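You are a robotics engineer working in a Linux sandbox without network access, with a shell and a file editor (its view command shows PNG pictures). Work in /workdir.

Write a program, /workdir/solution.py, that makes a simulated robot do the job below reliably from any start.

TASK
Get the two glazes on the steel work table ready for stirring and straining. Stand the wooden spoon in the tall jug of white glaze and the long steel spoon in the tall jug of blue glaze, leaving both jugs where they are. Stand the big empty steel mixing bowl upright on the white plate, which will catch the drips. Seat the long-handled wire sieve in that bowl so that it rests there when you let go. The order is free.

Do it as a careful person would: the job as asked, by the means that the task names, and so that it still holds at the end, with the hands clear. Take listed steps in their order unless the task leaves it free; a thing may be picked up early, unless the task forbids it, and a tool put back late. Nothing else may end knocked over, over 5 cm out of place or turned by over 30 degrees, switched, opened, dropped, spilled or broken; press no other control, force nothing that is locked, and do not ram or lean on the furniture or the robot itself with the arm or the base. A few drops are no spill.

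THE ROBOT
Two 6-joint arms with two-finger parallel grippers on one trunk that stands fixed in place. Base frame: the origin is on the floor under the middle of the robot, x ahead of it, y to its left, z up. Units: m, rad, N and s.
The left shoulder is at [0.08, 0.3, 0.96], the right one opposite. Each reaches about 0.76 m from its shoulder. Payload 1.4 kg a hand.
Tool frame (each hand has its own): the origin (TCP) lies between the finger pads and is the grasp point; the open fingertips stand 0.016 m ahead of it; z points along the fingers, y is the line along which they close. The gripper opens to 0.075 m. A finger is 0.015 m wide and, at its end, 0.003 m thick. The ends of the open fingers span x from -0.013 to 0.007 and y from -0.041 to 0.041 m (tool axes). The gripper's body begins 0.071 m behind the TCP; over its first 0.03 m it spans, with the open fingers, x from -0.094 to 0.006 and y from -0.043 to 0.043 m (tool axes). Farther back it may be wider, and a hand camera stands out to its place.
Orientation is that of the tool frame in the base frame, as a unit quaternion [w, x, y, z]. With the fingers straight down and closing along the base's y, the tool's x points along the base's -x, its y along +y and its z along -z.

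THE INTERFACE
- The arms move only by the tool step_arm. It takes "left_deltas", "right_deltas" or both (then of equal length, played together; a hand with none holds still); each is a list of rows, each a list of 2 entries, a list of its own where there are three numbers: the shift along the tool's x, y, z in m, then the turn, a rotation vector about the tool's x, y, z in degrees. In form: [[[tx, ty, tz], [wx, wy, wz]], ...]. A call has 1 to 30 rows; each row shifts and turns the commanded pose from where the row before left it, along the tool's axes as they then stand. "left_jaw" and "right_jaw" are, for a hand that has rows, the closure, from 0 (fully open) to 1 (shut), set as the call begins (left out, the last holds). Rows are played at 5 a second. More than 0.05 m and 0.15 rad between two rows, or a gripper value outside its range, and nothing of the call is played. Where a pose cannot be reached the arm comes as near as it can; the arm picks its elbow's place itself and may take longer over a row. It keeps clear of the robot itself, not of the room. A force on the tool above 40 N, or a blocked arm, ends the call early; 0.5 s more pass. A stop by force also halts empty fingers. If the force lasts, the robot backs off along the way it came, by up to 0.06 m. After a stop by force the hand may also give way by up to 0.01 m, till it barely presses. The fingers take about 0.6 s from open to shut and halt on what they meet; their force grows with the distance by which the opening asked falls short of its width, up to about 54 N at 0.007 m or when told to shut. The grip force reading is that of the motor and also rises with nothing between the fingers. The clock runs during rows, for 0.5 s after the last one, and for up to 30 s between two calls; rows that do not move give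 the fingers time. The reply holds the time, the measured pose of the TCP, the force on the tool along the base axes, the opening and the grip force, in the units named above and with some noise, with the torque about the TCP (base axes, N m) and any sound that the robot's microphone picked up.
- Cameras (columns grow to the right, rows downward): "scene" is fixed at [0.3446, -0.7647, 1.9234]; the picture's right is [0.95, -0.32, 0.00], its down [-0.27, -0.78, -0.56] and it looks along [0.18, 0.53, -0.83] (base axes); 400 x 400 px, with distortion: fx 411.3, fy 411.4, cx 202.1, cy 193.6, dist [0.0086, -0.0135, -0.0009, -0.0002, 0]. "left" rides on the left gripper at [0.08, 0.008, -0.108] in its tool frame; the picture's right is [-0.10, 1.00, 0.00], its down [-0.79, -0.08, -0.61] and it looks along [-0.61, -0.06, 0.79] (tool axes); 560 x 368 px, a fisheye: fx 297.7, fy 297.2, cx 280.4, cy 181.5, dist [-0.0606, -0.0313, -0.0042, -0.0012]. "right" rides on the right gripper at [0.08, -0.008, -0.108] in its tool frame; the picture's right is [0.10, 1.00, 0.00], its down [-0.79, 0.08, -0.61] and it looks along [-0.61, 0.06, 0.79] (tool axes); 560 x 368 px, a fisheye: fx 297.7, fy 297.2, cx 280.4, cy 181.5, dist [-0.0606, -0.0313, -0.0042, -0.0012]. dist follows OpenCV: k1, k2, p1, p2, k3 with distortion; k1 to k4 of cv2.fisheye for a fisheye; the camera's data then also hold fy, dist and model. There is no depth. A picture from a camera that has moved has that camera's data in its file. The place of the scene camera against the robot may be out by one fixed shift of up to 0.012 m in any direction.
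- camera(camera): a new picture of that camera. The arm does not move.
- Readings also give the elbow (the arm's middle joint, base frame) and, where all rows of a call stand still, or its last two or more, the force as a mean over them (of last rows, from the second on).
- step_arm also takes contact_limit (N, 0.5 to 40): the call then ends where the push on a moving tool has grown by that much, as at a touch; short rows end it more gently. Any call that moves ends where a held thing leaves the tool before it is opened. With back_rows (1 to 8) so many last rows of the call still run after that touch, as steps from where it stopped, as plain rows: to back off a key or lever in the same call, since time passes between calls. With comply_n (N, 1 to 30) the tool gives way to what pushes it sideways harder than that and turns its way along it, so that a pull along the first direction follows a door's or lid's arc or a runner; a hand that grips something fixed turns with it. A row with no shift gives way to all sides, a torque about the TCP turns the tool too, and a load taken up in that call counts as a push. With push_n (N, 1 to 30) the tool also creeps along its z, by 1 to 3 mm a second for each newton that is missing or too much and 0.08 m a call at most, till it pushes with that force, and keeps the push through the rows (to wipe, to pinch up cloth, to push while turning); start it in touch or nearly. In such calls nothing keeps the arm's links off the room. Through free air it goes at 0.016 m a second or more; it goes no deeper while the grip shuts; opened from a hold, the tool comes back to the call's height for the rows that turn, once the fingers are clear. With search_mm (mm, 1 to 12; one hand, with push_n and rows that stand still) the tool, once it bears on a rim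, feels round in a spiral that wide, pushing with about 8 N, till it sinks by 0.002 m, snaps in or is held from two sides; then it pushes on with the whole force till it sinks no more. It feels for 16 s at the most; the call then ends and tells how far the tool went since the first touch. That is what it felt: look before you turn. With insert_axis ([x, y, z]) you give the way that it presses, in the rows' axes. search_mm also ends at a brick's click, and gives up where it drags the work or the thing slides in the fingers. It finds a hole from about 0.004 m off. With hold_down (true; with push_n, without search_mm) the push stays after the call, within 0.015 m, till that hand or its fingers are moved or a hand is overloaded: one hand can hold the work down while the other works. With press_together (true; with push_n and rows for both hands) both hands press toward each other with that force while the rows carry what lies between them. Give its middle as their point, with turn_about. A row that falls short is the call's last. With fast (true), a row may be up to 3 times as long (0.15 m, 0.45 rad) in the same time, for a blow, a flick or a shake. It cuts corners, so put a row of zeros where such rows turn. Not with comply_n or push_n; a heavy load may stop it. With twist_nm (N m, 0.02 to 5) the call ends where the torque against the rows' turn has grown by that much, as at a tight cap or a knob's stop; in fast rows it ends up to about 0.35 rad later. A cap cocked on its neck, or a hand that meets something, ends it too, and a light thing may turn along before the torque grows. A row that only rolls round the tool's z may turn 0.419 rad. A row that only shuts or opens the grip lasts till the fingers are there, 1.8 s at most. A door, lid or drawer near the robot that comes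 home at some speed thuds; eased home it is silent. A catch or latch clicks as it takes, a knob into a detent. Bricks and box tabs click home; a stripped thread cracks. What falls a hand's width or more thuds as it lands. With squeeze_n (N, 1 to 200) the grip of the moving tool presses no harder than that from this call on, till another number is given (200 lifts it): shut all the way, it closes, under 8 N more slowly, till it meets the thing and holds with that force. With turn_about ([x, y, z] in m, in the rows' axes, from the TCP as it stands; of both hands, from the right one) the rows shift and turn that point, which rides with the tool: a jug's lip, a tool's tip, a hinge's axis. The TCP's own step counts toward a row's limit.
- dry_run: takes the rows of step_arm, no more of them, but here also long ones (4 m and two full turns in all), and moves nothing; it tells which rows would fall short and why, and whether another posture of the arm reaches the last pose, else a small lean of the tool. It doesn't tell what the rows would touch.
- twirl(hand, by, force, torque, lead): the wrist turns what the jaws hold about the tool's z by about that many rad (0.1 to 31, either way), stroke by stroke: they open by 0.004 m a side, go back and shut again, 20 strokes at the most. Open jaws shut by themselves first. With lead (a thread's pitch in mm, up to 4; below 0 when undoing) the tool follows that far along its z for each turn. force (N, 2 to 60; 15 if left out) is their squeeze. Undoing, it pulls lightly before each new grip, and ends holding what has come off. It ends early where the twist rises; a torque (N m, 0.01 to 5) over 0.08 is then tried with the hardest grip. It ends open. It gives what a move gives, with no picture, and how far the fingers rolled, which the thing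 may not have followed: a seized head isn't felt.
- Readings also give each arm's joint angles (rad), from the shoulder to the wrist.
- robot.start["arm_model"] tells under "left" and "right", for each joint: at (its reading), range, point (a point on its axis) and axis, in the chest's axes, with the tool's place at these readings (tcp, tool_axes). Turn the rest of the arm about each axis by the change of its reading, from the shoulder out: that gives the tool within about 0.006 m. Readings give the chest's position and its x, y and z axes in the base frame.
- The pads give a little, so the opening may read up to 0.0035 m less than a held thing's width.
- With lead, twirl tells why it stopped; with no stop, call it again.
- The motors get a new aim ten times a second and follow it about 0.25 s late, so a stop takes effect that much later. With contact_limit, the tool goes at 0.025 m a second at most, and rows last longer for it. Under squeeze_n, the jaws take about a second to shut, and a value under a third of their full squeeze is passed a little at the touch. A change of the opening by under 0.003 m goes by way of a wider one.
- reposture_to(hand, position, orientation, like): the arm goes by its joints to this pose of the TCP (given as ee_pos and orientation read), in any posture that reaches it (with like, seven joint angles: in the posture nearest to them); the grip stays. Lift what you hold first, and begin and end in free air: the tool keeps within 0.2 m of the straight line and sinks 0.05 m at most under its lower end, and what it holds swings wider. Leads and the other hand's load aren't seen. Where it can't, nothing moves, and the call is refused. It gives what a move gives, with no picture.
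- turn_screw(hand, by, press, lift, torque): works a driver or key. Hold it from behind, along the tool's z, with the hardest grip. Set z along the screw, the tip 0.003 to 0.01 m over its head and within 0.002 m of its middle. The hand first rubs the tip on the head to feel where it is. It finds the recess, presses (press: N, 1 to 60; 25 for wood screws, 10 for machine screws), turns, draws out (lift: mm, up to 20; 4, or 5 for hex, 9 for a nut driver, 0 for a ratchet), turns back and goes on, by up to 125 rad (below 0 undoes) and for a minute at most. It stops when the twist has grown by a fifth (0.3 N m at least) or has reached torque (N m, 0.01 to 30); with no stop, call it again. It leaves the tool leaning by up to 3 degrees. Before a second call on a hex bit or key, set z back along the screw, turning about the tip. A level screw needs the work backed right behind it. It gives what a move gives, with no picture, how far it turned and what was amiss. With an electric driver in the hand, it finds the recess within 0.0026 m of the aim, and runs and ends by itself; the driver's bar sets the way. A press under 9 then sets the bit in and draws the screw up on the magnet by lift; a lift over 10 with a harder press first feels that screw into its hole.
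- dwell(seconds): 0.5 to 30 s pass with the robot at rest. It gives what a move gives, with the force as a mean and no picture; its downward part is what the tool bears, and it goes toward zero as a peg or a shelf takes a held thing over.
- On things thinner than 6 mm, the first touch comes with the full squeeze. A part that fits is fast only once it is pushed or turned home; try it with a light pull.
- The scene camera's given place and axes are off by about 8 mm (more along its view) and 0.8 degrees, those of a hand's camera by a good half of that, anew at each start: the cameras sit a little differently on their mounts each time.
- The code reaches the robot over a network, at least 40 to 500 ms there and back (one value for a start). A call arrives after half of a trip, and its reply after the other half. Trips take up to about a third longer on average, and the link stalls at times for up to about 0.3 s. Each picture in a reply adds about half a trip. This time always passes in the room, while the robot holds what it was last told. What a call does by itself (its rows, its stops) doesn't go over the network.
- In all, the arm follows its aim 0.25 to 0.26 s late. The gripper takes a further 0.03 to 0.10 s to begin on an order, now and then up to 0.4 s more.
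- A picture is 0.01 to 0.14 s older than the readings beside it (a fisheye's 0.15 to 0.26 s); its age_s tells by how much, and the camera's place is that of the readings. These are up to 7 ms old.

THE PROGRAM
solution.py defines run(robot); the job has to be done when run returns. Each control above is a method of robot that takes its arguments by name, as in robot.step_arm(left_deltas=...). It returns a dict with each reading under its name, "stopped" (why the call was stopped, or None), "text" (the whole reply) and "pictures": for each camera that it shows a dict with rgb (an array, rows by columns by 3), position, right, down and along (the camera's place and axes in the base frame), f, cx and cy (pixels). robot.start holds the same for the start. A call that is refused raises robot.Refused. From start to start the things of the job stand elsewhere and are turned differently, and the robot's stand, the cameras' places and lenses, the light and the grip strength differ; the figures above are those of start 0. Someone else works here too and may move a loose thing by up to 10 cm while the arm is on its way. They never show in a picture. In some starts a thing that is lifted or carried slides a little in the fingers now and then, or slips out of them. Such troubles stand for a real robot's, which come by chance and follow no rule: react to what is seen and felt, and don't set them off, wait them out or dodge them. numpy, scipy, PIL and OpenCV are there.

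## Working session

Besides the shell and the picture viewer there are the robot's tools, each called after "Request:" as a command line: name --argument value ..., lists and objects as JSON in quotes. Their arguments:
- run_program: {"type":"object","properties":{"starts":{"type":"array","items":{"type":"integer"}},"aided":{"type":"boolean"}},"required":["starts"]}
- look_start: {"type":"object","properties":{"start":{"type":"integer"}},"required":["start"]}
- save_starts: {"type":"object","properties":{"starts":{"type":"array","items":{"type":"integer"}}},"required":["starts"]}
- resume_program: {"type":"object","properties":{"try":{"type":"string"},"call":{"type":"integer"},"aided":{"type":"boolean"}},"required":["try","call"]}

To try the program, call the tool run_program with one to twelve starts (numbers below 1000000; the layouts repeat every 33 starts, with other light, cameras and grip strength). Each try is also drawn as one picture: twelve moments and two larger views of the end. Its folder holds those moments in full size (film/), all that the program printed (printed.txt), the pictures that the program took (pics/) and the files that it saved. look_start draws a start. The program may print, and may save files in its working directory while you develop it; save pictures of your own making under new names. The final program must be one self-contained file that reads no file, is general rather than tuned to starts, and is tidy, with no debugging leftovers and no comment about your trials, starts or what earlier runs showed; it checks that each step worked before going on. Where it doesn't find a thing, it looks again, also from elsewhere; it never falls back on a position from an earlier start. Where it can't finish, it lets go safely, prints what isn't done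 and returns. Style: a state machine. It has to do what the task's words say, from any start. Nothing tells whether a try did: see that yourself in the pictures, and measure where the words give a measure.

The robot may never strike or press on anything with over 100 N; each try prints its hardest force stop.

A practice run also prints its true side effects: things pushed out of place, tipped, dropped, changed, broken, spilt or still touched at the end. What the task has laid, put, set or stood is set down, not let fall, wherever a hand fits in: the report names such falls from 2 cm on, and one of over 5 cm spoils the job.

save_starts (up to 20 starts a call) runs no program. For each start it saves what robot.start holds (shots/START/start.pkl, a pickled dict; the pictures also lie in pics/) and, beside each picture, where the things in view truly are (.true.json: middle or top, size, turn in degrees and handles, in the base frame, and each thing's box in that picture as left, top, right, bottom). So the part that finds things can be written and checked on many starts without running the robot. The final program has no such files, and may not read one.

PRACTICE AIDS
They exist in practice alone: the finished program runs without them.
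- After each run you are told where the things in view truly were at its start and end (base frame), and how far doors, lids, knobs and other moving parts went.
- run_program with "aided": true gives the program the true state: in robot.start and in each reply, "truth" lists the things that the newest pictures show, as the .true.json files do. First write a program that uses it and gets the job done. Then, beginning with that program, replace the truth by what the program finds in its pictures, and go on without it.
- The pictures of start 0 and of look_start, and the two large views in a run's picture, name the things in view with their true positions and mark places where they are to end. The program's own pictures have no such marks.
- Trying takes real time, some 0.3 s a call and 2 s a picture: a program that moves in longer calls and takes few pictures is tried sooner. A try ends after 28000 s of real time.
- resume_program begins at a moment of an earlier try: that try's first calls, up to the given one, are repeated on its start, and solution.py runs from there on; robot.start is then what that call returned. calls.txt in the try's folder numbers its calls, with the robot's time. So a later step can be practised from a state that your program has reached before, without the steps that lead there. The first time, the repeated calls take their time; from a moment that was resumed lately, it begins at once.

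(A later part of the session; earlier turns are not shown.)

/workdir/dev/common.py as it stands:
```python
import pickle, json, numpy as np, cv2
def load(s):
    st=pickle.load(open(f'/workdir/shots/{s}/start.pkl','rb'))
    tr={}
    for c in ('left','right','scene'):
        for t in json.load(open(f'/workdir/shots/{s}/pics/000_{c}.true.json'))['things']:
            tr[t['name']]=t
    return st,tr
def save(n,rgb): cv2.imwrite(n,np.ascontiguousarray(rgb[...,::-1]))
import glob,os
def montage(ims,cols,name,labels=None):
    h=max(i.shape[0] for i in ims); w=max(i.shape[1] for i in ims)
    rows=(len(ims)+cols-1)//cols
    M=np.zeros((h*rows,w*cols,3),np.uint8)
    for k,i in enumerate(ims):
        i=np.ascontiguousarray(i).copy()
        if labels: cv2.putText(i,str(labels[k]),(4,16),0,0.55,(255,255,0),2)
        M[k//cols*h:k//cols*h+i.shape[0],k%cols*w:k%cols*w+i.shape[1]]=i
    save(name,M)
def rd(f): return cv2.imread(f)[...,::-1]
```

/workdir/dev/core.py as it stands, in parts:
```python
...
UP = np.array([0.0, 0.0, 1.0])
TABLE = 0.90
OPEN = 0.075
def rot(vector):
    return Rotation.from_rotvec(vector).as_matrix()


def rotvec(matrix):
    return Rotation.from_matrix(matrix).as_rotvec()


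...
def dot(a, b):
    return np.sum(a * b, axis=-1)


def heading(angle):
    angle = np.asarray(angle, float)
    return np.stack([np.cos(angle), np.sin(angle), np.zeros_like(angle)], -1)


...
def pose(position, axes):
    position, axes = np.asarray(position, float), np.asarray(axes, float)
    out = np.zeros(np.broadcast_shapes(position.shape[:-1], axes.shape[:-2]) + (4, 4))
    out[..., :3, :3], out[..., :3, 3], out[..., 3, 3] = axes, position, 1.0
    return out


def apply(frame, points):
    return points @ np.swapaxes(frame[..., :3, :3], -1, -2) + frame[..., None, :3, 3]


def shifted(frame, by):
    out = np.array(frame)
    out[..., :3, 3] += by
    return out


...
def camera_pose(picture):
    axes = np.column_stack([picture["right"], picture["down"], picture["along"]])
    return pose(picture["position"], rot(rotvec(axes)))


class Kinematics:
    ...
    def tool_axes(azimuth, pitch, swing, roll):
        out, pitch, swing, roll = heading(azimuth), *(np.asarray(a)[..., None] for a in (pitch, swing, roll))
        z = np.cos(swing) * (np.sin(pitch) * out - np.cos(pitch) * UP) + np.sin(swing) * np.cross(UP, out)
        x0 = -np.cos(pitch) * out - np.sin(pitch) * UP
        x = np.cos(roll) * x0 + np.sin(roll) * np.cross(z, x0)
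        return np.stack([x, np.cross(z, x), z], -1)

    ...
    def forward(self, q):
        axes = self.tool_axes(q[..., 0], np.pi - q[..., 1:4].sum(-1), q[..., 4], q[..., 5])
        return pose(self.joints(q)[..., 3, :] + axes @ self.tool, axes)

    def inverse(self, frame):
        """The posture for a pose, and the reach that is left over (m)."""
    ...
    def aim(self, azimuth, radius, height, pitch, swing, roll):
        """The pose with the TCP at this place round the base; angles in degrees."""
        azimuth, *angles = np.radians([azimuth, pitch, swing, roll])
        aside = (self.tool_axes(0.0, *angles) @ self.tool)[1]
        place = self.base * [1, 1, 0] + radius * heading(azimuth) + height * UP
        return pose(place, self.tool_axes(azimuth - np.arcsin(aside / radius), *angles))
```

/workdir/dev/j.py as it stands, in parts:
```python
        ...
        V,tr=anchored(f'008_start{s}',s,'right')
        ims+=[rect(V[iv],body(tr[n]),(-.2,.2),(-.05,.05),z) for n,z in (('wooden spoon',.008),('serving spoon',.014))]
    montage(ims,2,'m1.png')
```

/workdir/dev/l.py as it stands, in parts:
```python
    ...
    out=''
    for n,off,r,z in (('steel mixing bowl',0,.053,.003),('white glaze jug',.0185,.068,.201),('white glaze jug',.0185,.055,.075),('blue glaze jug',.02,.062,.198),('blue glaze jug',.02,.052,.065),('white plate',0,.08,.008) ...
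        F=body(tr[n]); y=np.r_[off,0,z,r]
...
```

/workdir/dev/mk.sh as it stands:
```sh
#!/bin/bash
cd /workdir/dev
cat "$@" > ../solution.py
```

```bash
cd /workdir/dev; cat > shapes.py <<'EOF'


def box_corners(xs, ys, zs):
    return np.array(list(itertools.product(xs, ys, zs)), float)


def chain(points):
    points = np.asarray(points, float)
    return np.stack([points[:-1], points[1:]], 1)


def ring(radius, height, count=48):
    return chain(radius * heading(np.linspace(0, 2 * np.pi, count + 1)) + height * UP)


def balls_along(a, b, radius, gap=0.02):
    count = int(np.linalg.norm(np.subtract(b, a)) / gap) + 2
    return np.linspace(np.append(a, radius), np.append(b, radius), count)


def signed_corner(a, b):
    return np.hypot(np.maximum(a, 0), np.maximum(b, 0)) + np.minimum(np.maximum(a, b), 0)


class Shape:
    """A round wall (radius, height pairs) and rods (end, end, radius), standing at the origin."""

    def __init__(self, wall=(), rods=()):
        self.wall, self.rods = np.reshape(wall, (-1, 2)), rods
        rings = [np.insert(ring(r, z, int(r / 0.006) + 1)[:, 0], 3, 0.0, 1) for r, z in wall]
        self.balls = np.vstack(rings + [balls_along(*rod) for rod in rods])
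        self.radius = (np.linalg.norm(self.balls[:, :2], axis=1) + self.balls[:, 3]).max()
        self.top = (self.balls[:, 2] + self.balls[:, 3]).max()

    def distance(self, points, hollow):
        out = np.ones(len(points))
        if len(self.wall):
            beside = np.hypot(points[:, 0], points[:, 1]) - np.interp(points[:, 2], *self.wall.T[::-1])
            out = signed_corner(abs(beside) if hollow else beside, points[:, 2] - self.wall[-1, 1])
        for a, b, radius in self.rods:
            way, offset = np.subtract(b, a), points - a
            along = np.clip(offset @ way / (way @ way), 0, 1)
            out = np.minimum(out, np.linalg.norm(offset - along[:, None] * way, axis=1) - radius)
        return out


def spoon_shape(length, width):
    end = length / 2
    head = [((end - 0.06, y, 0.01), (end - 0.025, y, 0.01), 0.01) for y in (0.01 - width / 2, width / 2 - 0.01)]
    return Shape(rods=[((0.006 - end, 0, 0.008), (end - 0.006, 0, 0.008), 0.006)] + head)


def jug_shape(radius):
    handle = [((-radius - 0.033, 0, 0.05), (-radius - 0.033, 0, 0.175), 0.01),
              ((-radius - 0.033, 0, 0.175), (-radius - 0.005, 0, 0.18), 0.01)]
    return Shape([(radius - 0.01, 0.0), (radius, 0.203)], handle)


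BOWL, PLATE, SIEVE = "mixing bowl", "plate", "sieve"
WOODEN, STEEL, WHITE, BLUE = "wooden spoon", "steel spoon", "white jug", "blue jug"
LENGTH = {WOODEN: 0.299, STEEL: 0.268}
SHAPES = {
    BOWL: Shape([(0.058, 0.0), (0.097, 0.04), (0.117, 0.085), (0.127, 0.125)]),
    PLATE: Shape([(0.07, 0.0), (0.128, 0.026)]),
    SIEVE: Shape([(0.035, 0.0), (0.072, 0.035), (0.087, 0.085)],
                 [((0.085, y, 0.072), (0.232, y, 0.056), 0.003) for y in (-0.011, 0.011)]
                 + [((-0.108, -0.012, 0.091), (-0.108, 0.012, 0.091), 0.004)]),
    WOODEN: spoon_shape(LENGTH[WOODEN], 0.048),
    STEEL: spoon_shape(LENGTH[STEEL], 0.057),
    WHITE: jug_shape(0.068),
    BLUE: jug_shape(0.065),
}
BOTTLE = Shape([(0.021, 0.0), (0.021, 0.085), (0.014, 0.1), (0.014, 0.116)])
STANDING_SPOON = Shape([(0.0, 0.19), (0.07, 0.2), (0.105, 0.28)])


def hand_balls(opening):
    """Balls (x, y, z, radius) that make up the hand, in the tool frame."""
    finger = []
    for z in (0.014, 0.0, -0.015, -0.03, -0.045, -0.06):
        radius = 0.002 + 0.13 * (0.014 - z)
        y, back = opening / 2 + radius, -0.013 - 0.93 * (0.016 - z)
        finger.append(balls_along((0.007 - radius, y, z), (back + radius, y, z), radius, 0.025))
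    finger = np.vstack(finger)
    corners = box_corners((-0.089, 0.001), (-0.038, 0.038), (-0.076,))[[0, 1, 3, 2, 0]]
    body = [balls_along(a, b, 0.005, 0.025)[1:] for a, b in chain(corners)]
    rear = np.insert(box_corners((-0.069, -0.019), (-0.02, 0.02), (-0.096,)), 3, 0.025, 1)
    wrist = balls_along((-0.044, 0, -0.13), (-0.044, 0, -0.19), 0.036, 0.04)
    camera = [*balls_along((0.02, 0, -0.12), (0.06, 0, -0.12), 0.008, 0.025), (0.088, 0, -0.12, 0.023)]
    return np.vstack([finger, finger * [1, -1, 1, 1], *body, rear, wrist, camera])


class Room:
    """What is known to stand on the table, and how far points keep clear of it."""

    CLUTTER = 0.15

    def __init__(self):
        self.things, self.bottles, self.standing, self.cleared = {}, [], {}, []

    def place(self, name, frame):
        self.things[name] = frame
        self.cleared.append((frame[:2, 3], SHAPES[name].radius + 0.025))

    def clearance(self, points, radii, skip=(), hollow=()):
        """Points are (..., n, 3). Things farther than 0.06 m don't count."""
        flat, radii = points.reshape(-1, 3), np.broadcast_to(radii, points.shape[:-1]).ravel()
        out = np.full(len(flat), 0.06)
        solids = [(SHAPES[n], frame, n in hollow) for n, frame in self.things.items() if n not in skip]
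        solids += [(STANDING_SPOON, self.things[jug], False) for jug in self.standing.values()]
        solids += [(BOTTLE, frame, False) for frame in self.bottles]
        low = flat[:, 2] - radii - TABLE
        for shape, frame, empty in solids:
            near = np.flatnonzero((low < shape.top + 0.06)
                                  & (abs(flat[:, 1] - frame[1, 3]) < shape.radius + 0.06 + radii)
                                  & (abs(flat[:, 0] - frame[0, 3]) < shape.radius + 0.06 + radii))
            local = (flat[near] - frame[:3, 3]) @ frame[:3, :3]
            out[near] = np.minimum(out[near], shape.distance(local, empty) - radii[near])
        near = np.flatnonzero(low < self.CLUTTER + 0.06)
        back = max([self.things[jug][0, 3] + 0.12 for jug in (WHITE, BLUE) if jug in self.things], default=0.0)
        free = np.max([back - flat[near, 0]] + [radius - np.linalg.norm(flat[near, :2] - centre, axis=1)
                                                for centre, radius in self.cleared], axis=0)
        out[near] = np.minimum(out[near], signed_corner(free - radii[near] + 0.02, low[near] - self.CLUTTER))
        return out.reshape(points.shape[:-1])
EOF
cat > arm.py <<'EOF'


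class Setback(Exception):
    """A step did not go as planned."""


class Arm(Kinematics):
    """One arm. Postures are what the motors read; tool poses are where the hand truly is."""

    def __init__(self, robot, hand):
        super().__init__(robot.start, hand)
        self.robot, self.hand, self.reply = robot, hand, robot.start
        self.command, self.jaw = self.home, OPEN
        self.turn_error, self.place_error = np.zeros(4), np.zeros(3)
        self.mount = np.linalg.inv(self.home) @ camera_pose(robot.start["pictures"][hand])
        self.load = np.zeros((0, 4))

    def reading(self, name):
        return self.reply[f"{self.hand}_{name}"]

    def measured(self):
        return pose(self.reading("ee_pos"), Rotation.from_quat(np.roll(self.reading("orientation"), -1)).as_matrix())

    def posture(self):
        return self.inverse(self.measured())[0]

    def tool_at(self, q):
        out, frame = heading(q[..., 0]), self.forward(q)
        lever = dot(frame[..., :3, 3] - 0.17 * frame[..., :3, 2] - self.joints(q)[..., 2, :], out)
        azimuth, pitch, swing, roll = self.turn_error
        axes = self.tool_axes(q[..., 0] + azimuth, np.pi - q[..., 1:4].sum(-1) + pitch - 0.12 * lever,
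                              q[..., 4] + swing, q[..., 5] + roll)
        ahead, aside, above = self.place_error
        return pose(frame[..., :3, 3] + ahead * out + aside * np.cross(UP, out) + above * UP, axes)

    def solve(self, frames):
        """Postures that bring the hand to these poses, and their room to the joints' ends (rad)."""
        q, slack = self.inverse(frames)
        for _ in range(2):
            read, true = self.forward(q), self.tool_at(q)
            axes = read[..., :3, :3] @ np.swapaxes(true[..., :3, :3], -1, -2) @ frames[..., :3, :3]
            q, slack = self.inverse(pose(frames[..., :3, 3] + read[..., :3, 3] - true[..., :3, 3], axes))
        return q, np.where(slack > 0, self.leeway(q), slack - 1)

    def leeway(self, q):
        return np.minimum(np.minimum(q - self.low, self.high - q).min(-1), (q[..., 2] - 0.2) / 2)

    def raised(self, q, height):
        """The posture after the shoulder alone has lifted the hand by about this much."""
        radius = np.linalg.norm((self.forward(q)[..., :3, 3] - self.base)[..., :2], axis=-1) - self.links[0]
        return q - (height / radius)[..., None] * np.eye(6)[1]

    def balls(self, q, opening, load=None):
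        """Centres and radii of the balls that make up hand, load and forearm."""
        local = np.vstack([hand_balls(opening), self.load if load is None else load])
        joints = self.joints(q)
        forearm = joints[..., 1:2, :] + np.linspace(0.4, 1, 4)[:, None] * (joints[..., 2:3, :] - joints[..., 1:2, :])
        return np.concatenate([apply(self.tool_at(q), local[:, :3]), forearm], -2), np.r_[local[:, 3], [0.04] * 4]

    def follow(self, postures, step=0.04, opening=None, rest=1, **options):
        """Moves through the postures, at most step metres a row. Returns why it stopped early, if it did."""
        frames = [self.command]
        start = self.inverse(self.command)[0]
        for a, b in chain([start, *postures]):
            for count in itertools.count(1):
                part = self.forward(np.linspace(a, b, count + 1))
                moves = np.linalg.inv(part[:-1]) @ part[1:]
                if (np.linalg.norm(moves[:, :3, 3], axis=1).max() <= step
                        and np.linalg.norm(rotvec(moves[:, :3, :3]), axis=1).max() <= 3.3 * step):
                    break
            frames += list(part[1:])
        frames = np.array(frames + frames[-1:] * rest)
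        moves = np.linalg.inv(frames[:-1]) @ frames[1:]
        rows = np.stack([moves[:, :3, 3], np.degrees(rotvec(moves[:, :3, :3]))], 1).round(6).tolist()
        if opening is not None:
            self.jaw = opening
            options[f"{self.hand}_jaw"] = 1 - opening / OPEN
        for first in range(0, len(rows), 30):
            self.reply = self.robot.step_arm(**{f"{self.hand}_deltas": rows[first:first + 30]}, **options)
            short = next((key for key in self.reply if "out of reach" in key), None)
            if self.reply["stopped"] or short:
                self.command = self.measured()
                return self.reply["stopped"] or short
        self.command = frames[-1]
        return None

    def trimmed(self, q):
        """What to command so that the joints, trailing as they do now, come to rest at q."""
        lag = np.clip(self.inverse(self.command)[0] - self.posture(), -0.04, 0.04)
        return np.clip(q + lag, self.low + 0.01, self.high - 0.01)

    def grip(self, opening):
        return self.follow([], opening=opening, rest=4)
EOF
cat > plan.py <<'EOF'


def maximise(score, start, spread, rounds=8, count=120):
    """Cross-entropy search; score takes many parameter rows at once."""
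    random = np.random.default_rng(0)
    mean, cover = np.array(start, float), np.diag(np.square(spread))
    for _ in range(rounds):
        rows = np.vstack([mean, random.multivariate_normal(mean, cover, count)])
        best = rows[np.argsort(-score(rows))[:count // 6]]
        cover = 0.75 * (best - mean).T @ (best - mean) / len(best) + 0.15 * cover
        mean = best.mean(0)
    return mean


def grid(*values):
    return [a.ravel() for a in np.meshgrid(*values, indexing="ij")]


def turned(axis, degrees):
    return pose(np.zeros(3), rot(np.radians(degrees)[..., None] * np.eye(3)[axis]))


def moved(x, y, z):
    return pose(np.stack(np.broadcast_arrays(x, y, z), -1), np.eye(3))


def handle_grasps(places, heights, leans, tilts, backwards):
    """Pinches from above on a handle along x. The hand leans toward +x; its camera looks from +x unless backwards."""
    return moved(places, 0, heights) @ turned(0, tilts) @ turned(1, leans) @ turned(2, 180 * backwards) @ turned(0, 180.0)


class Handling:
    """The ways to hold a thing and to set it down, each with its cost."""

    def __init__(self, grasps, grasp_costs, goals, goal_costs, opening, lift, drop, target):
        self.grasps, self.grasp_costs, self.goals, self.goal_costs = grasps, grasp_costs, goals, goal_costs
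        self.opening, self.lift, self.drop, self.target = opening, lift, drop, target


def bowl_handling(room):
    around, slant, side = grid(np.arange(0, 360, 10.0), np.arange(-15, 61, 7.5), (-90.0, 90.0))
    grasps = (turned(2, around) @ moved(0.1245, 0, 0.125) @ turned(1, 12.0) @ moved(0, 0, -0.017)
              @ turned(2, side) @ turned(1, slant) @ turned(0, 180.0))
    goals = room.things[PLATE] @ moved(0, 0, 0.005) @ turned(2, np.arange(0, 360, 5.0))
    return Handling(grasps, (slant / 60) ** 2, goals, np.zeros(len(goals)), 0.05, 0.07, 0.06, PLATE)


def spoon_grasps(name, places, leans, backwards):
    place, lean, tilt, backwards = grid(places, leans, np.arange(-15, 16, 5.0), backwards)
    grasps = handle_grasps(LENGTH[name] / 2 - place, 0.0, lean, tilt, backwards)
    tips = apply(grasps, box_corners((-0.013, 0.007), (-0.02, 0.02), (0.016,)))
    grasps[:, 2, 3] += 0.0015 - tips[..., 2].min(1)
    return grasps, (lean / 40) ** 2 + (tilt / 12) ** 2, place


def spoon_handling(room, name, jug):
    grasps, costs, _ = spoon_grasps(name, np.arange(0.2, LENGTH[name] - 0.02, 0.01), np.arange(-10, 31, 5.0), (0,))
    around, lean, out = grid(np.arange(0, 360, 10.0), np.arange(-5, 21, 5.0), (-0.015, 0.0, 0.015))
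    goals = (room.things[jug] @ turned(2, around) @ moved(out, 0, 0.009) @ turned(1, 90 + lean)
             @ moved(-LENGTH[name] / 2, 0, -0.008))
    return Handling(grasps, costs, goals, ((lean - 12) / 20) ** 2, 0.036, 0.06, 0.235, jug)


def sieve_handling(room):
    place, lean, tilt, backwards = grid((0.165, 0.185), np.arange(-40, 41, 10.0), np.arange(-15, 16, 7.5), (0, 1))
    grasps = handle_grasps(place, 0.079 - 0.1 * place, lean + 6, tilt, backwards)
    goals = (room.things[BOWL] @ turned(2, np.arange(0, 360, 10.0)) @ moved(0.035, 0, 0.012) @ turned(1, -22.0))
    costs = (lean / 40) ** 2 + (tilt / 12) ** 2 + 10 * (place - 0.165)
    return Handling(grasps, costs, goals, np.zeros(len(goals)), 0.06, 0.06, 0.13, BOWL)


def cramp(leeway):
    return np.where(leeway > 0.045, (np.maximum(0.25 - leeway, 0) / 0.17) ** 2, np.inf)


def crowding(gap):
    return np.where(gap > 0.002, (np.maximum(0.025 - gap, 0) / 0.012) ** 2, np.inf)


def held_balls(name, grasp):
    balls = SHAPES[name].balls
    return np.column_stack([apply(np.linalg.inv(grasp), balls[:, :3]), balls[:, 3]])


def arc(arm, q, height):
    return np.linspace(q, arm.raised(q, height), int(height / 0.025) + 2)


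def best_placing(arm, room, name, way, grasp, bound=np.inf):
    """The cheapest way to set the thing down from this grasp: (cost, posture, goal)."""
    postures, leeway = arm.solve(way.goals @ grasp)
    costs, load = way.goal_costs + cramp(leeway), held_balls(name, grasp)
    best = (np.inf, None, None)
    for i in np.argsort(costs)[:40]:
        if costs[i] >= min(bound, best[0]):
            break
        points, radii = arm.balls(arc(arm, postures[i], way.drop), way.opening, load)
        gaps = room.clearance(points, radii, skip=(name,), hollow=(way.target,))
        if name not in LENGTH:
            mine = slice(-4 - len(load), -4)
            gaps[:, mine] = room.clearance(points[:, mine], radii[mine], skip=(name, way.target))
        cost = costs[i] + crowding(gaps.min())
        if cost < best[0]:
            best = (cost, postures[i], way.goals[i])
    return best


def best_grasp(arm, room, name, way):
    """The cheapest grasp from which the thing can also be set down: (cost, grasp)."""
    postures, leeway = arm.solve(room.things[name] @ way.grasps)
    usable = np.flatnonzero(leeway > 0.045)
    costs = way.grasp_costs[usable] + cramp(leeway[usable])
    points, radii = arm.balls(np.linspace(postures[usable], arm.raised(postures[usable], way.lift), 3), way.opening)
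    gaps = room.clearance(points, radii, skip=(name,))
    body = points[0, :, :, 2] - radii - TABLE + np.where(radii < 0.005, 1, 0)
    costs = costs + crowding(np.minimum(gaps.min((0, 2)), body.min(1) + 0.01))
    ahead = (way.goal_costs + cramp(arm.solve(way.goals @ way.grasps[usable, None])[1])).min(1)
    best = (np.inf, None)
    for i in np.argsort(costs + ahead)[:60]:
        if costs[i] + ahead[i] >= best[0] - 0.1:
            break
        cost = costs[i] + best_placing(arm, room, name, way, way.grasps[usable[i]], best[0] - costs[i])[0]
        if cost < best[0]:
            best = (cost, way.grasps[usable[i]])
    return best
EOF
cat > aid.py <<'EOF'
NAMES={'steel mixing bowl':(BOWL,0),'white plate':(PLATE,0),'sieve':(SIEVE,-0.061),'wooden spoon':(WOODEN,0),'serving spoon':(STEEL,0),'white glaze jug':(WHITE,0.0185),'blue glaze jug':(BLUE,0.0185)}
def truth_frame(t):
    n,off=NAMES[t['name']]
    z=t['foot_top_z'][0] if n==BOWL and t['tilt']<10 else TABLE
    return pose([*t['centre'][:2],z],rot([0,0,np.radians(t['yaw'])]))@moved(off,0,0)
def truth_room(tr,room=None):
    room=room or Room()
    for k,t in tr.items():
        if k in NAMES: room.place(NAMES[k][0],truth_frame(t))
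    if not room.bottles and 'teal gel colour' in tr:
        c=np.array(tr['teal gel colour']['centre'])
        room.bottles=[moved(c[0]+dx,c[1]+dy,TABLE) for dx,dy in ((0,0),(.012,-.052),(0,-.104))]
    return room
EOF
cat > dv.py <<'EOF'
from common import *
import time
for f in ('core','shapes','arm','plan','aid'): exec(compile(open(f'/workdir/dev/{f}.py').read(),f+'.py','exec'))
np.set_printoptions(precision=2,suppress=True,linewidth=200)
class Fake:
    def __init__(s,st): s.start=st
EOF
cat > p1.py <<'EOF'
from dv import *
import sys
for s in map(int,sys.argv[1:]):
    st,tr=load(s); room=truth_room(tr); R=Arm(Fake(st),'right'); L=Arm(Fake(st),'left')
    if PLATE not in room.things: room.place(PLATE,moved(.465,.11,.9))
    for name,arm,mk in ((BOWL,R,lambda:bowl_handling(room)),(STEEL,R,lambda:spoon_handling(room,STEEL,BLUE)),(WOODEN,R,lambda:spoon_handling(room,WOODEN,WHITE)),(SIEVE,L,lambda:sieve_handling(room))):
        t=time.time(); way=mk(); c,g=best_grasp(arm,room,name,way)
        if g is None: print(s,name,'NONE')
        else:
            c2,q,goal=best_placing(arm,room,name,way,g); q0=arm.solve(room.things[name]@g)[0]
            print(s,name,'%.2f %.2f'%(c,c2),(g[:3,3]*1000).round(),g[:3,2].round(2),np.degrees(q0).round(),np.degrees(q).round(),goal[:3,0].round(2),'%.1fs'%(time.time()-t))
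        if name==BOWL: room.place(BOWL,room.things[PLATE]@moved(0,0,.005))
        elif name in LENGTH: del room.things[name]; room.standing[name]=way.target
EOF
python p1.py 0 1 5 7 11 14 27 29 32
```

```text
0 mixing bowl 0.56 0.00 [ 78.  93. 108.] [ 0.45 -0.57 -0.69] [-16.  28.  57.  64.  36. -60.] [ 51.  38.  42.  57.  19. -36.] [-0.64  0.77  0.  ] 0.1s
0 steel spoon 3.28 2.35 [-86.   0.  22.] [-0.26 -0.17 -0.95] [-29.  49.  34.  81.  -8.  61.] [ 23.  -1. 119. -44.  12.   3.] [-0. -0. -1.] 2.7s
0 wooden spoon 0.13 0.05 [-91.   0.  18.] [-0.17 -0.   -0.98] [-30.  45.  41.  89.  -9.  59.] [  7. -20. 135. -46.   8.   3.] [ 0.17  0.04 -0.98] 1.3s
0 sieve NONE
1 mixing bowl 1.13 0.13 [ 93.  78. 108.] [ 0.48 -0.73 -0.49] [ -8.  28.  66.  32.  35. -37.] [ 47.  48.  33.  43.  31. -33.] [-0.77  0.64  0.  ] 0.0s
1 steel spoon 3.55 0.86 [-96.   0.  23.] [-0.26 -0.25 -0.93] [-23.  53.  28.  80.  -8.  68.] [ 48.  30.  85. -59. -52. -28.] [ 0.08 -0.04 -1.  ] 1.7s
1 wooden spoon 0.28 0.04 [-91.   0.  20.] [-0.17 -0.09 -0.98] [-23.  46.  39.  86.  -7.  67.] [ 13.  -5. 124. -50.   7.   2.] [ 0.17  0.04 -0.98] 1.2s
1 sieve NONE
5 mixing bowl 0.78 0.01 [ 93.  78. 108.] [ 0.41 -0.69 -0.6 ] [-13.  35.  51.  49.  34. -44.] [ 45.  42.  38.  52.  28. -38.] [-0.77  0.64  0.  ] 0.1s
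5 steel spoon 5.32 2.61 [-86.   0.  24.] [-0.34 -0.24 -0.91] [-25.  56.  22.  80. -12.  65.] [ 42.  24.  96. -61. -47. -23.] [-0.  0. -1.] 0.8s
5 wooden spoon 0.68 0.17 [-91.   0.  20.] [-0.26 -0.08 -0.96] [-27.  50.  31.  87. -11.  63.] [ 10.  -7. 125. -48.   0.  -0.] [ 0.09  0.01 -1.  ] 0.9s
5 sieve NONE
7 mixing bowl 0.56 0.00 [ 78.  93. 108.] [ 0.45 -0.57 -0.69] [-16.  28.  57.  64.  36. -60.] [ 51.  38.  42.  57.  19. -36.] [-0.64  0.77  0.  ] 0.1s
7 steel spoon 3.28 2.35 [-86.   0.  22.] [-0.26 -0.17 -0.95] [-29.  49.  34.  81.  -8.  61.] [ 23.  -1. 119. -44.  12.   3.] [-0. -0. -1.] 2.7s
7 wooden spoon 0.13 0.05 [-91.   0.  18.] [-0.17 -0.   -0.98] [-30.  45.  41.  89.  -9.  59.] [  7. -20. 135. -46.   8.   3.] [ 0.17  0.04 -0.98] 1.2s
7 sieve NONE
11 mixing bowl 0.56 0.00 [ 78.  93. 108.] [ 0.45 -0.57 -0.69] [-16.  28.  57.  64.  36. -60.] [ 51.  38.  42.  57.  19. -36.] [-0.64  0.77  0.  ] 0.0s
11 steel spoon 3.28 2.35 [-86.   0.  22.] [-0.26 -0.17 -0.95] [-29.  49.  34.  81.  -8.  61.] [ 23.  -1. 119. -44.  12.   3.] [-0. -0. -1.] 2.7s
11 wooden spoon 0.13 0.05 [-91.   0.  18.] [-0.17 -0.   -0.98] [-30.  45.  42.  89.  -9.  59.] [  7. -20. 135. -46.   8.   3.] [ 0.17  0.04 -0.98] 1.2s
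11 sieve NONE
14 mixing bowl 1.13 0.13 [ 93.  78. 108.] [ 0.48 -0.73 -0.49] [ -8.  28.  66.  32.  35. -37.] [ 47.  48.  33.  43.  31. -33.] [-0.77  0.64  0.  ] 0.0s
14 steel spoon 3.55 0.86 [-96.   0.  23.] [-0.26 -0.25 -0.93] [-23.  53.  28.  80.  -8.  68.] [ 48.  30.  85. -59. -52. -28.] [ 0.08 -0.04 -1.  ] 1.7s
14 wooden spoon 0.28 0.04 [-91.   0.  20.] [-0.17 -0.09 -0.98] [-23.  46.  39.  86.  -7.  67.] [ 13.  -5. 124. -50.   7.   2.] [ 0.17  0.04 -0.98] 1.1s
14 sieve NONE
27 mixing bowl 0.54 0.00 [-78.  93. 108.] [ 0.57  0.26 -0.78] [-18.  42.  33.  74.  24. -52.] [ 54.  25.  59.  59.  13. -36.] [0.64 0.77 0.  ] 0.1s
27 steel spoon NONE
27 wooden spoon 0.11 0.05 [-91.   0.  18.] [-0.17 -0.   -0.98] [-39.  40.  49.  84.  -8.  50.] [  4. -38. 144. -36.   1.   0.] [ 0.17  0.02 -0.98] 1.2s
27 sieve NONE
29 mixing bowl 0.22 0.20 [ 60. 105. 108.] [ 0.01 -0.24 -0.97] [-26.  30.  50.  88.   7.  94.] [ 42.  29.  50.  88.   5. 102.] [-0.87  0.5   0.  ] 0.1s
29 steel spoon 2.88 1.78 [-86.   0.  22.] [-0.17 -0.17 -0.97] [-38.  48.  36.  82.  -2.  52.] [ 17. -17. 139. -53.  19.   5.] [ 0.16  0.08 -0.98] 2.8s
29 wooden spoon 0.11 0.05 [-91.   0.  18.] [-0.17 -0.   -0.98] [-39.  41.  49.  84.  -8.  50.] [  4. -38. 144. -36.   1.   0.] [ 0.17  0.02 -0.98] 1.4s
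29 sieve NONE
32 mixing bowl 2.18 1.18 [-60. 105. 108.] [ 0.8   0.34 -0.49] [  4.  18.  83.  20.  19. -25.] [ 60.  56.  19.  47.  24. -28.] [0.42 0.91 0.  ] 0.1s
32 steel spoon NONE
32 wooden spoon 0.03 0.01 [-91.   0.  18.] [-0.09 -0.   -1.  ] [-16.  21.  79.  78.  -5.  74.] [ 37. -20. 130. -36. -12.  -3.] [ 0.16  0.07 -0.98] 1.6s
32 sieve NONE
```

```bash
cd /workdir/dev; python - <<'EOF'
s=open('arm.py').read()
a=s.index('        frames = [self.command]\n'); b=s.index('        moves = np.linalg.inv(frames[:-1]) @ frames[1:]\n        rows')
s=s[:a]+'''        corners = np.array([self.inverse(self.command)[0], *postures])
        fine = np.vstack([corners[:1]] + [np.linspace(a, b, 13)[1:] for a, b in chain(corners)])
        frames = self.forward(fine)
        moves = np.linalg.inv(frames[:-1]) @ frames[1:]
        effort = np.cumsum([0, *np.maximum(np.linalg.norm(moves[:, :3, 3], axis=1) / step,
                                           np.linalg.norm(rotvec(moves[:, :3, :3]), axis=1) / (3.2 * step))])
        pace = np.ones(int(effort[-1]) + 2)
        pace[[0, -1]] = 0.5
        marks = np.cumsum(pace) / pace.sum() * effort[-1]
        frames = self.forward(np.column_stack([np.interp(marks, effort, joint) for joint in fine.T]))
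        frames = np.array([self.command, *frames] + [frames[-1]] * rest)
'''+s[b:]
s=s.replace("return self.follow([], opening=opening, rest=4)","return self.follow([self.inverse(self.command)[0]], opening=opening, rest=3)")
open('arm.py','w').write(s)
s=open('plan.py').read()
s=s.replace("skip=(name, way.target))","skip=(name, way.target, PLATE))").replace("moved(0.035, 0, 0.012) @ turned(1, -22.0)","moved(0.045, 0, 0.017) @ turned(1, -23.0)")
s+='''

def route(arm, room, goal, skip=(), level=None):
    """Postures from the present one to the goal, round what is in the way. level: a tool direction to keep upright."""
    t = np.linspace(0, 1, 25)[:, None]
    line = arm.posture() * (1 - t) + goal * t
    bumps = np.hstack([np.sin(np.pi * t) ** 0.7, np.sin(2 * np.pi * t)])

    def paths(rows):
        return line + bumps @ rows.reshape(-1, 2, 6)

    def gaps(q):
        points, radii = arm.balls(q, arm.jaw)
        return np.minimum(room.clearance(points, radii, skip), points[..., 2] - radii - TABLE).min(-1)

    def score(rows):
        q = paths(rows)
        cost = (np.maximum(0.04 - gaps(q), 0) ** 2).sum(1) * 3000 + (np.maximum(0.07 - arm.leeway(q), 0) ** 2).sum(1) * 3000
        if level is not None:
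            cost += 10 * np.maximum(0.9 - (arm.tool_at(q)[..., :3, :3] @ level)[..., 2], 0).mean(1)
        return -cost - 8 * (np.diff(q, axis=1) ** 2 * [3, 3, 2, 1, 1, 0.5]).sum((1, 2))

    def safe(q):
        ends = gaps(q[[0, -1]]).min()
        return gaps(q).min() > min(0.02, ends - 0.006) and arm.leeway(q[1:]).min() > min(0.02, arm.leeway(q[0]))

    if gaps(line).min() >= min(0.04, gaps(line[[0, -1]]).min()):
        return line[1:]
    for lift, rounds in ((0.3, 8), (0.7, 16)):
        best = paths(maximise(score, -lift * np.eye(12)[1], [0.2, 0.25, 0.25, 0.3, 0.2, 0.2] + [0.15] * 6, rounds, 72))[0]
        if safe(best):
            return best[1:]
    raise Setback("no free way for the arm")
'''
open('plan.py','w').write(s)
EOF
cat > a1.py <<'EOF'
import time
def truth(r):
    t=r['truth']
    if isinstance(t,dict): t=t.get('things',t)
    return {a['name']:a for a in t}
INV={v[0]:k for k,v in NAMES.items()}
def say(arm,tag,stop=None):
    q=arm.inverse(arm.command)[0]
    print('  ',tag,'t',arm.reply['time_s'],'pos',arm.reading('ee_pos'),'lag',((arm.measured()-arm.command)[:3,3]*1000).round(),'F',arm.reading('ft_force'),'M',arm.reading('moment'),'open',arm.reading('opening'),'grip',arm.reading('grasp_force'),'STOP '+str(stop) if stop else '',[ (k,v) for k,v in arm.reply.items() if 'sound' in k or 'heard' in k])
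def run(robot):
    np.set_printoptions(precision=3,suppress=True,linewidth=200)
    R,L=Arm(robot,'right'),Arm(robot,'left'); room=truth_room(truth(robot.start))
    def look(name=None,cam='scene'):
        tr=truth(robot.camera(camera=cam))
        for k,t in tr.items():
            if k in NAMES and NAMES[k][0]!=name and NAMES[k][0] not in room.standing:
                n=NAMES[k][0]; F=truth_frame(t)
                if n in room.things and np.linalg.norm((F-room.things[n])[:3,3])>0.004: print('   MOVED',n,room.things[n][:3,3],F[:3,3],t['yaw'],t['tilt'])
                room.place(n,F)
        return tr
    def park(arm): 
        return arm.solve(arm.aim(45 if arm is L else -45,0.26,1.2,50,0,0))[0]
    for arm in (L,R):
        q=arm.solve(shifted(arm.home,UP*max(0,1.0-arm.home[2,3])))[0]
        arm.follow([q,arm.raised(q,0.1),park(arm)],opening=0.05)
    look()
    for name,arm,mk in ((BOWL,R,lambda:bowl_handling(room)),(STEEL,R,lambda:spoon_handling(room,STEEL,BLUE)),(WOODEN,R,lambda:spoon_handling(room,WOODEN,WHITE)),(SIEVE,L,lambda:sieve_handling(room))):
      if arm is L: R.follow(route(R,room,park(R)))
      for attempt in range(3):
        print(name,attempt)
        for _ in range(3):
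            way=mk(); c,g=best_grasp(arm,room,name,way)
            if g is None: break
            was=room.things[name]; q=arm.solve(was@g)[0]
            stop=arm.follow(route(arm,room,arm.raised(q,way.lift)),opening=way.opening); say(arm,'hover',stop)
            look(cam=arm.hand)
            if np.abs(room.things[name]-was).max()<0.004: break
        if g is None: print('no grasp'); break
        print('   grasp %.2f'%c,g[:3,3],g[:3,2],np.degrees(q).round())
        stop=arm.follow([arm.raised(q,0.015)],0.015,rest=0); say(arm,'near',stop)
        if name in LENGTH:
            stop=arm.follow([arm.trimmed(arm.raised(q,-0.012))],0.004,contact_limit=8); say(arm,'touch',stop and 1)
            arm.follow([arm.raised(arm.posture(),0.001)],rest=0)
        else:
            stop=arm.follow([arm.trimmed(q)],0.008); say(arm,'at',stop)
        print('   off',((arm.tool_at(arm.posture())-was@g)[:3,3]*1000).round(1))
        arm.grip(0.0); say(arm,'shut'); t=look(name,arm.hand).get(INV[name]); print('  ',t)
        arm.load=held_balls(name,g)
        def inhand(tag):
            t=look(name).get(INV[name])
            if t:
                T=arm.tool_at(arm.posture()); F=T@np.linalg.inv(g)
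                exp=F[:3,:3]@np.array([-NAMES[INV[name]][1],0,SHAPES[name].top/2])+F[:3,3]
                print('   inhand',tag,((t['centre']-exp)@T[:3,:3]*1000).round(),'tilt',t['tilt'],'exp %.0f'%np.degrees(np.arccos(F[2,2])),t['centre'])
        stop=arm.follow([arm.raised(q,way.lift)],0.012); say(arm,'lift',stop); inhand('lift')
        if not stop:
            c,q2,goal=best_placing(arm,room,name,mk(),g)
            t0=time.time(); path=route(arm,room,arm.raised(q2,way.drop+0.01),skip=(name,),level=None if name in LENGTH else g[2,:3]); print('   route %.1f'%(time.time()-t0))
            stop=arm.follow(path,0.03); say(arm,'over',stop); inhand('over'); robot.camera(camera=arm.hand)
        if not stop:
            c,q3,goal=best_placing(arm,room,name,mk(),g)
            if np.abs(q3-q2).max()>0.01: q2=q3; arm.follow(route(arm,room,arm.raised(q2,way.drop+0.01),skip=(name,)),0.03)
            stop=arm.follow([arm.raised(q2,0.035)],0.02,rest=0); say(arm,'low',stop)
        if not stop:
            stop=arm.follow([arm.trimmed(arm.raised(q2,-0.02))],0.004,contact_limit=6); say(arm,'down',stop and stop[:70])
            print('   off',((arm.tool_at(arm.posture())-goal@g)[:3,3]*1000).round(1)); inhand('down')
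            stop=None
        arm.load=np.zeros((0,4))
        arm.grip(way.opening); say(arm,'open')
        if not stop and name in LENGTH: room.standing[name]=way.target; del room.things[name]
        s2=arm.follow([arm.raised(arm.posture(),0.14 if name in LENGTH and not stop else 0.08)],0.015); say(arm,'away',s2)
        print('  ',look().get(INV[name]))
        if not stop: break
    L.follow(route(L,room,park(L))); print(look())
EOF
./mk.sh core.py shapes.py arm.py plan.py aid.py a1.py; python p1.py 0 1 5 7 11 14 27 29 32 | grep sieve
```

```text
0 sieve 1.40 0.01 [165.   0.  62.] [ 0.56 -0.11 -0.82] [ 30.  36.  50.  72.  27. -62.] [-10.  39.  38.  59.  42. -43.] [0.59 0.71 0.39] 0.0s
1 sieve 1.05 0.00 [165.   0.  62.] [-0.72 -0.   -0.69] [ 53.  38.  49.  90. -46.  85.] [  1.  10.  65.  85. -12.  29.] [-0.8   0.46  0.39] 0.0s
5 sieve 1.00 0.00 [165.   0.  62.] [-0.72 -0.   -0.69] [ 34.  15.  86.  39. -25.  27.] [-7. 10. 65. 83. -9. 21.] [-0.8   0.46  0.39] 0.0s
7 sieve 0.82 0.26 [165.   0.  62.] [-0.59 -0.   -0.81] [ 50.  -2.  99.  60. -29.  49.] [-16.   7.  68.  92.  -1.   4.] [-0.86  0.31  0.39] 0.0s
11 sieve 2.99 0.86 [165.   0.  62.] [ 0.07  0.26 -0.96] [  8.  28.  61.  77.  -7. 100.] [-33.  28.  43.  96. -28.  91.] [-0.59 -0.71  0.39] 0.1s
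14 sieve 1.00 0.00 [165.   0.  62.] [-0.72 -0.   -0.69] [ 25.   9.  94.  33. -15.  15.] [  1.  10.  65.  85. -12.  29.] [-0.8   0.46  0.39] 0.0s
27 sieve 0.78 0.22 [165.   0.  62.] [-0.59 -0.   -0.81] [ 29.  -4. 103.  49. -17.  24.] [-22.   0.  75.  92.  -2.   8.] [-0.8   0.46  0.39] 0.0s
29 sieve 0.96 0.01 [165.   0.  62.] [ 0.41 -0.12 -0.91] [ 29.  32.  55.  75.  17. -60.] [-14.  34.  38.  83.  42. -65.] [0.46 0.8  0.39] 0.0s
32 sieve 0.85 0.29 [165.   0.  62.] [-0.59 -0.   -0.81] [ 53.  28.  63.  66. -28.  47.] [ 2. -9. 83. 93. -1.  2.] [-0.92  0.    0.39] 0.0s
```

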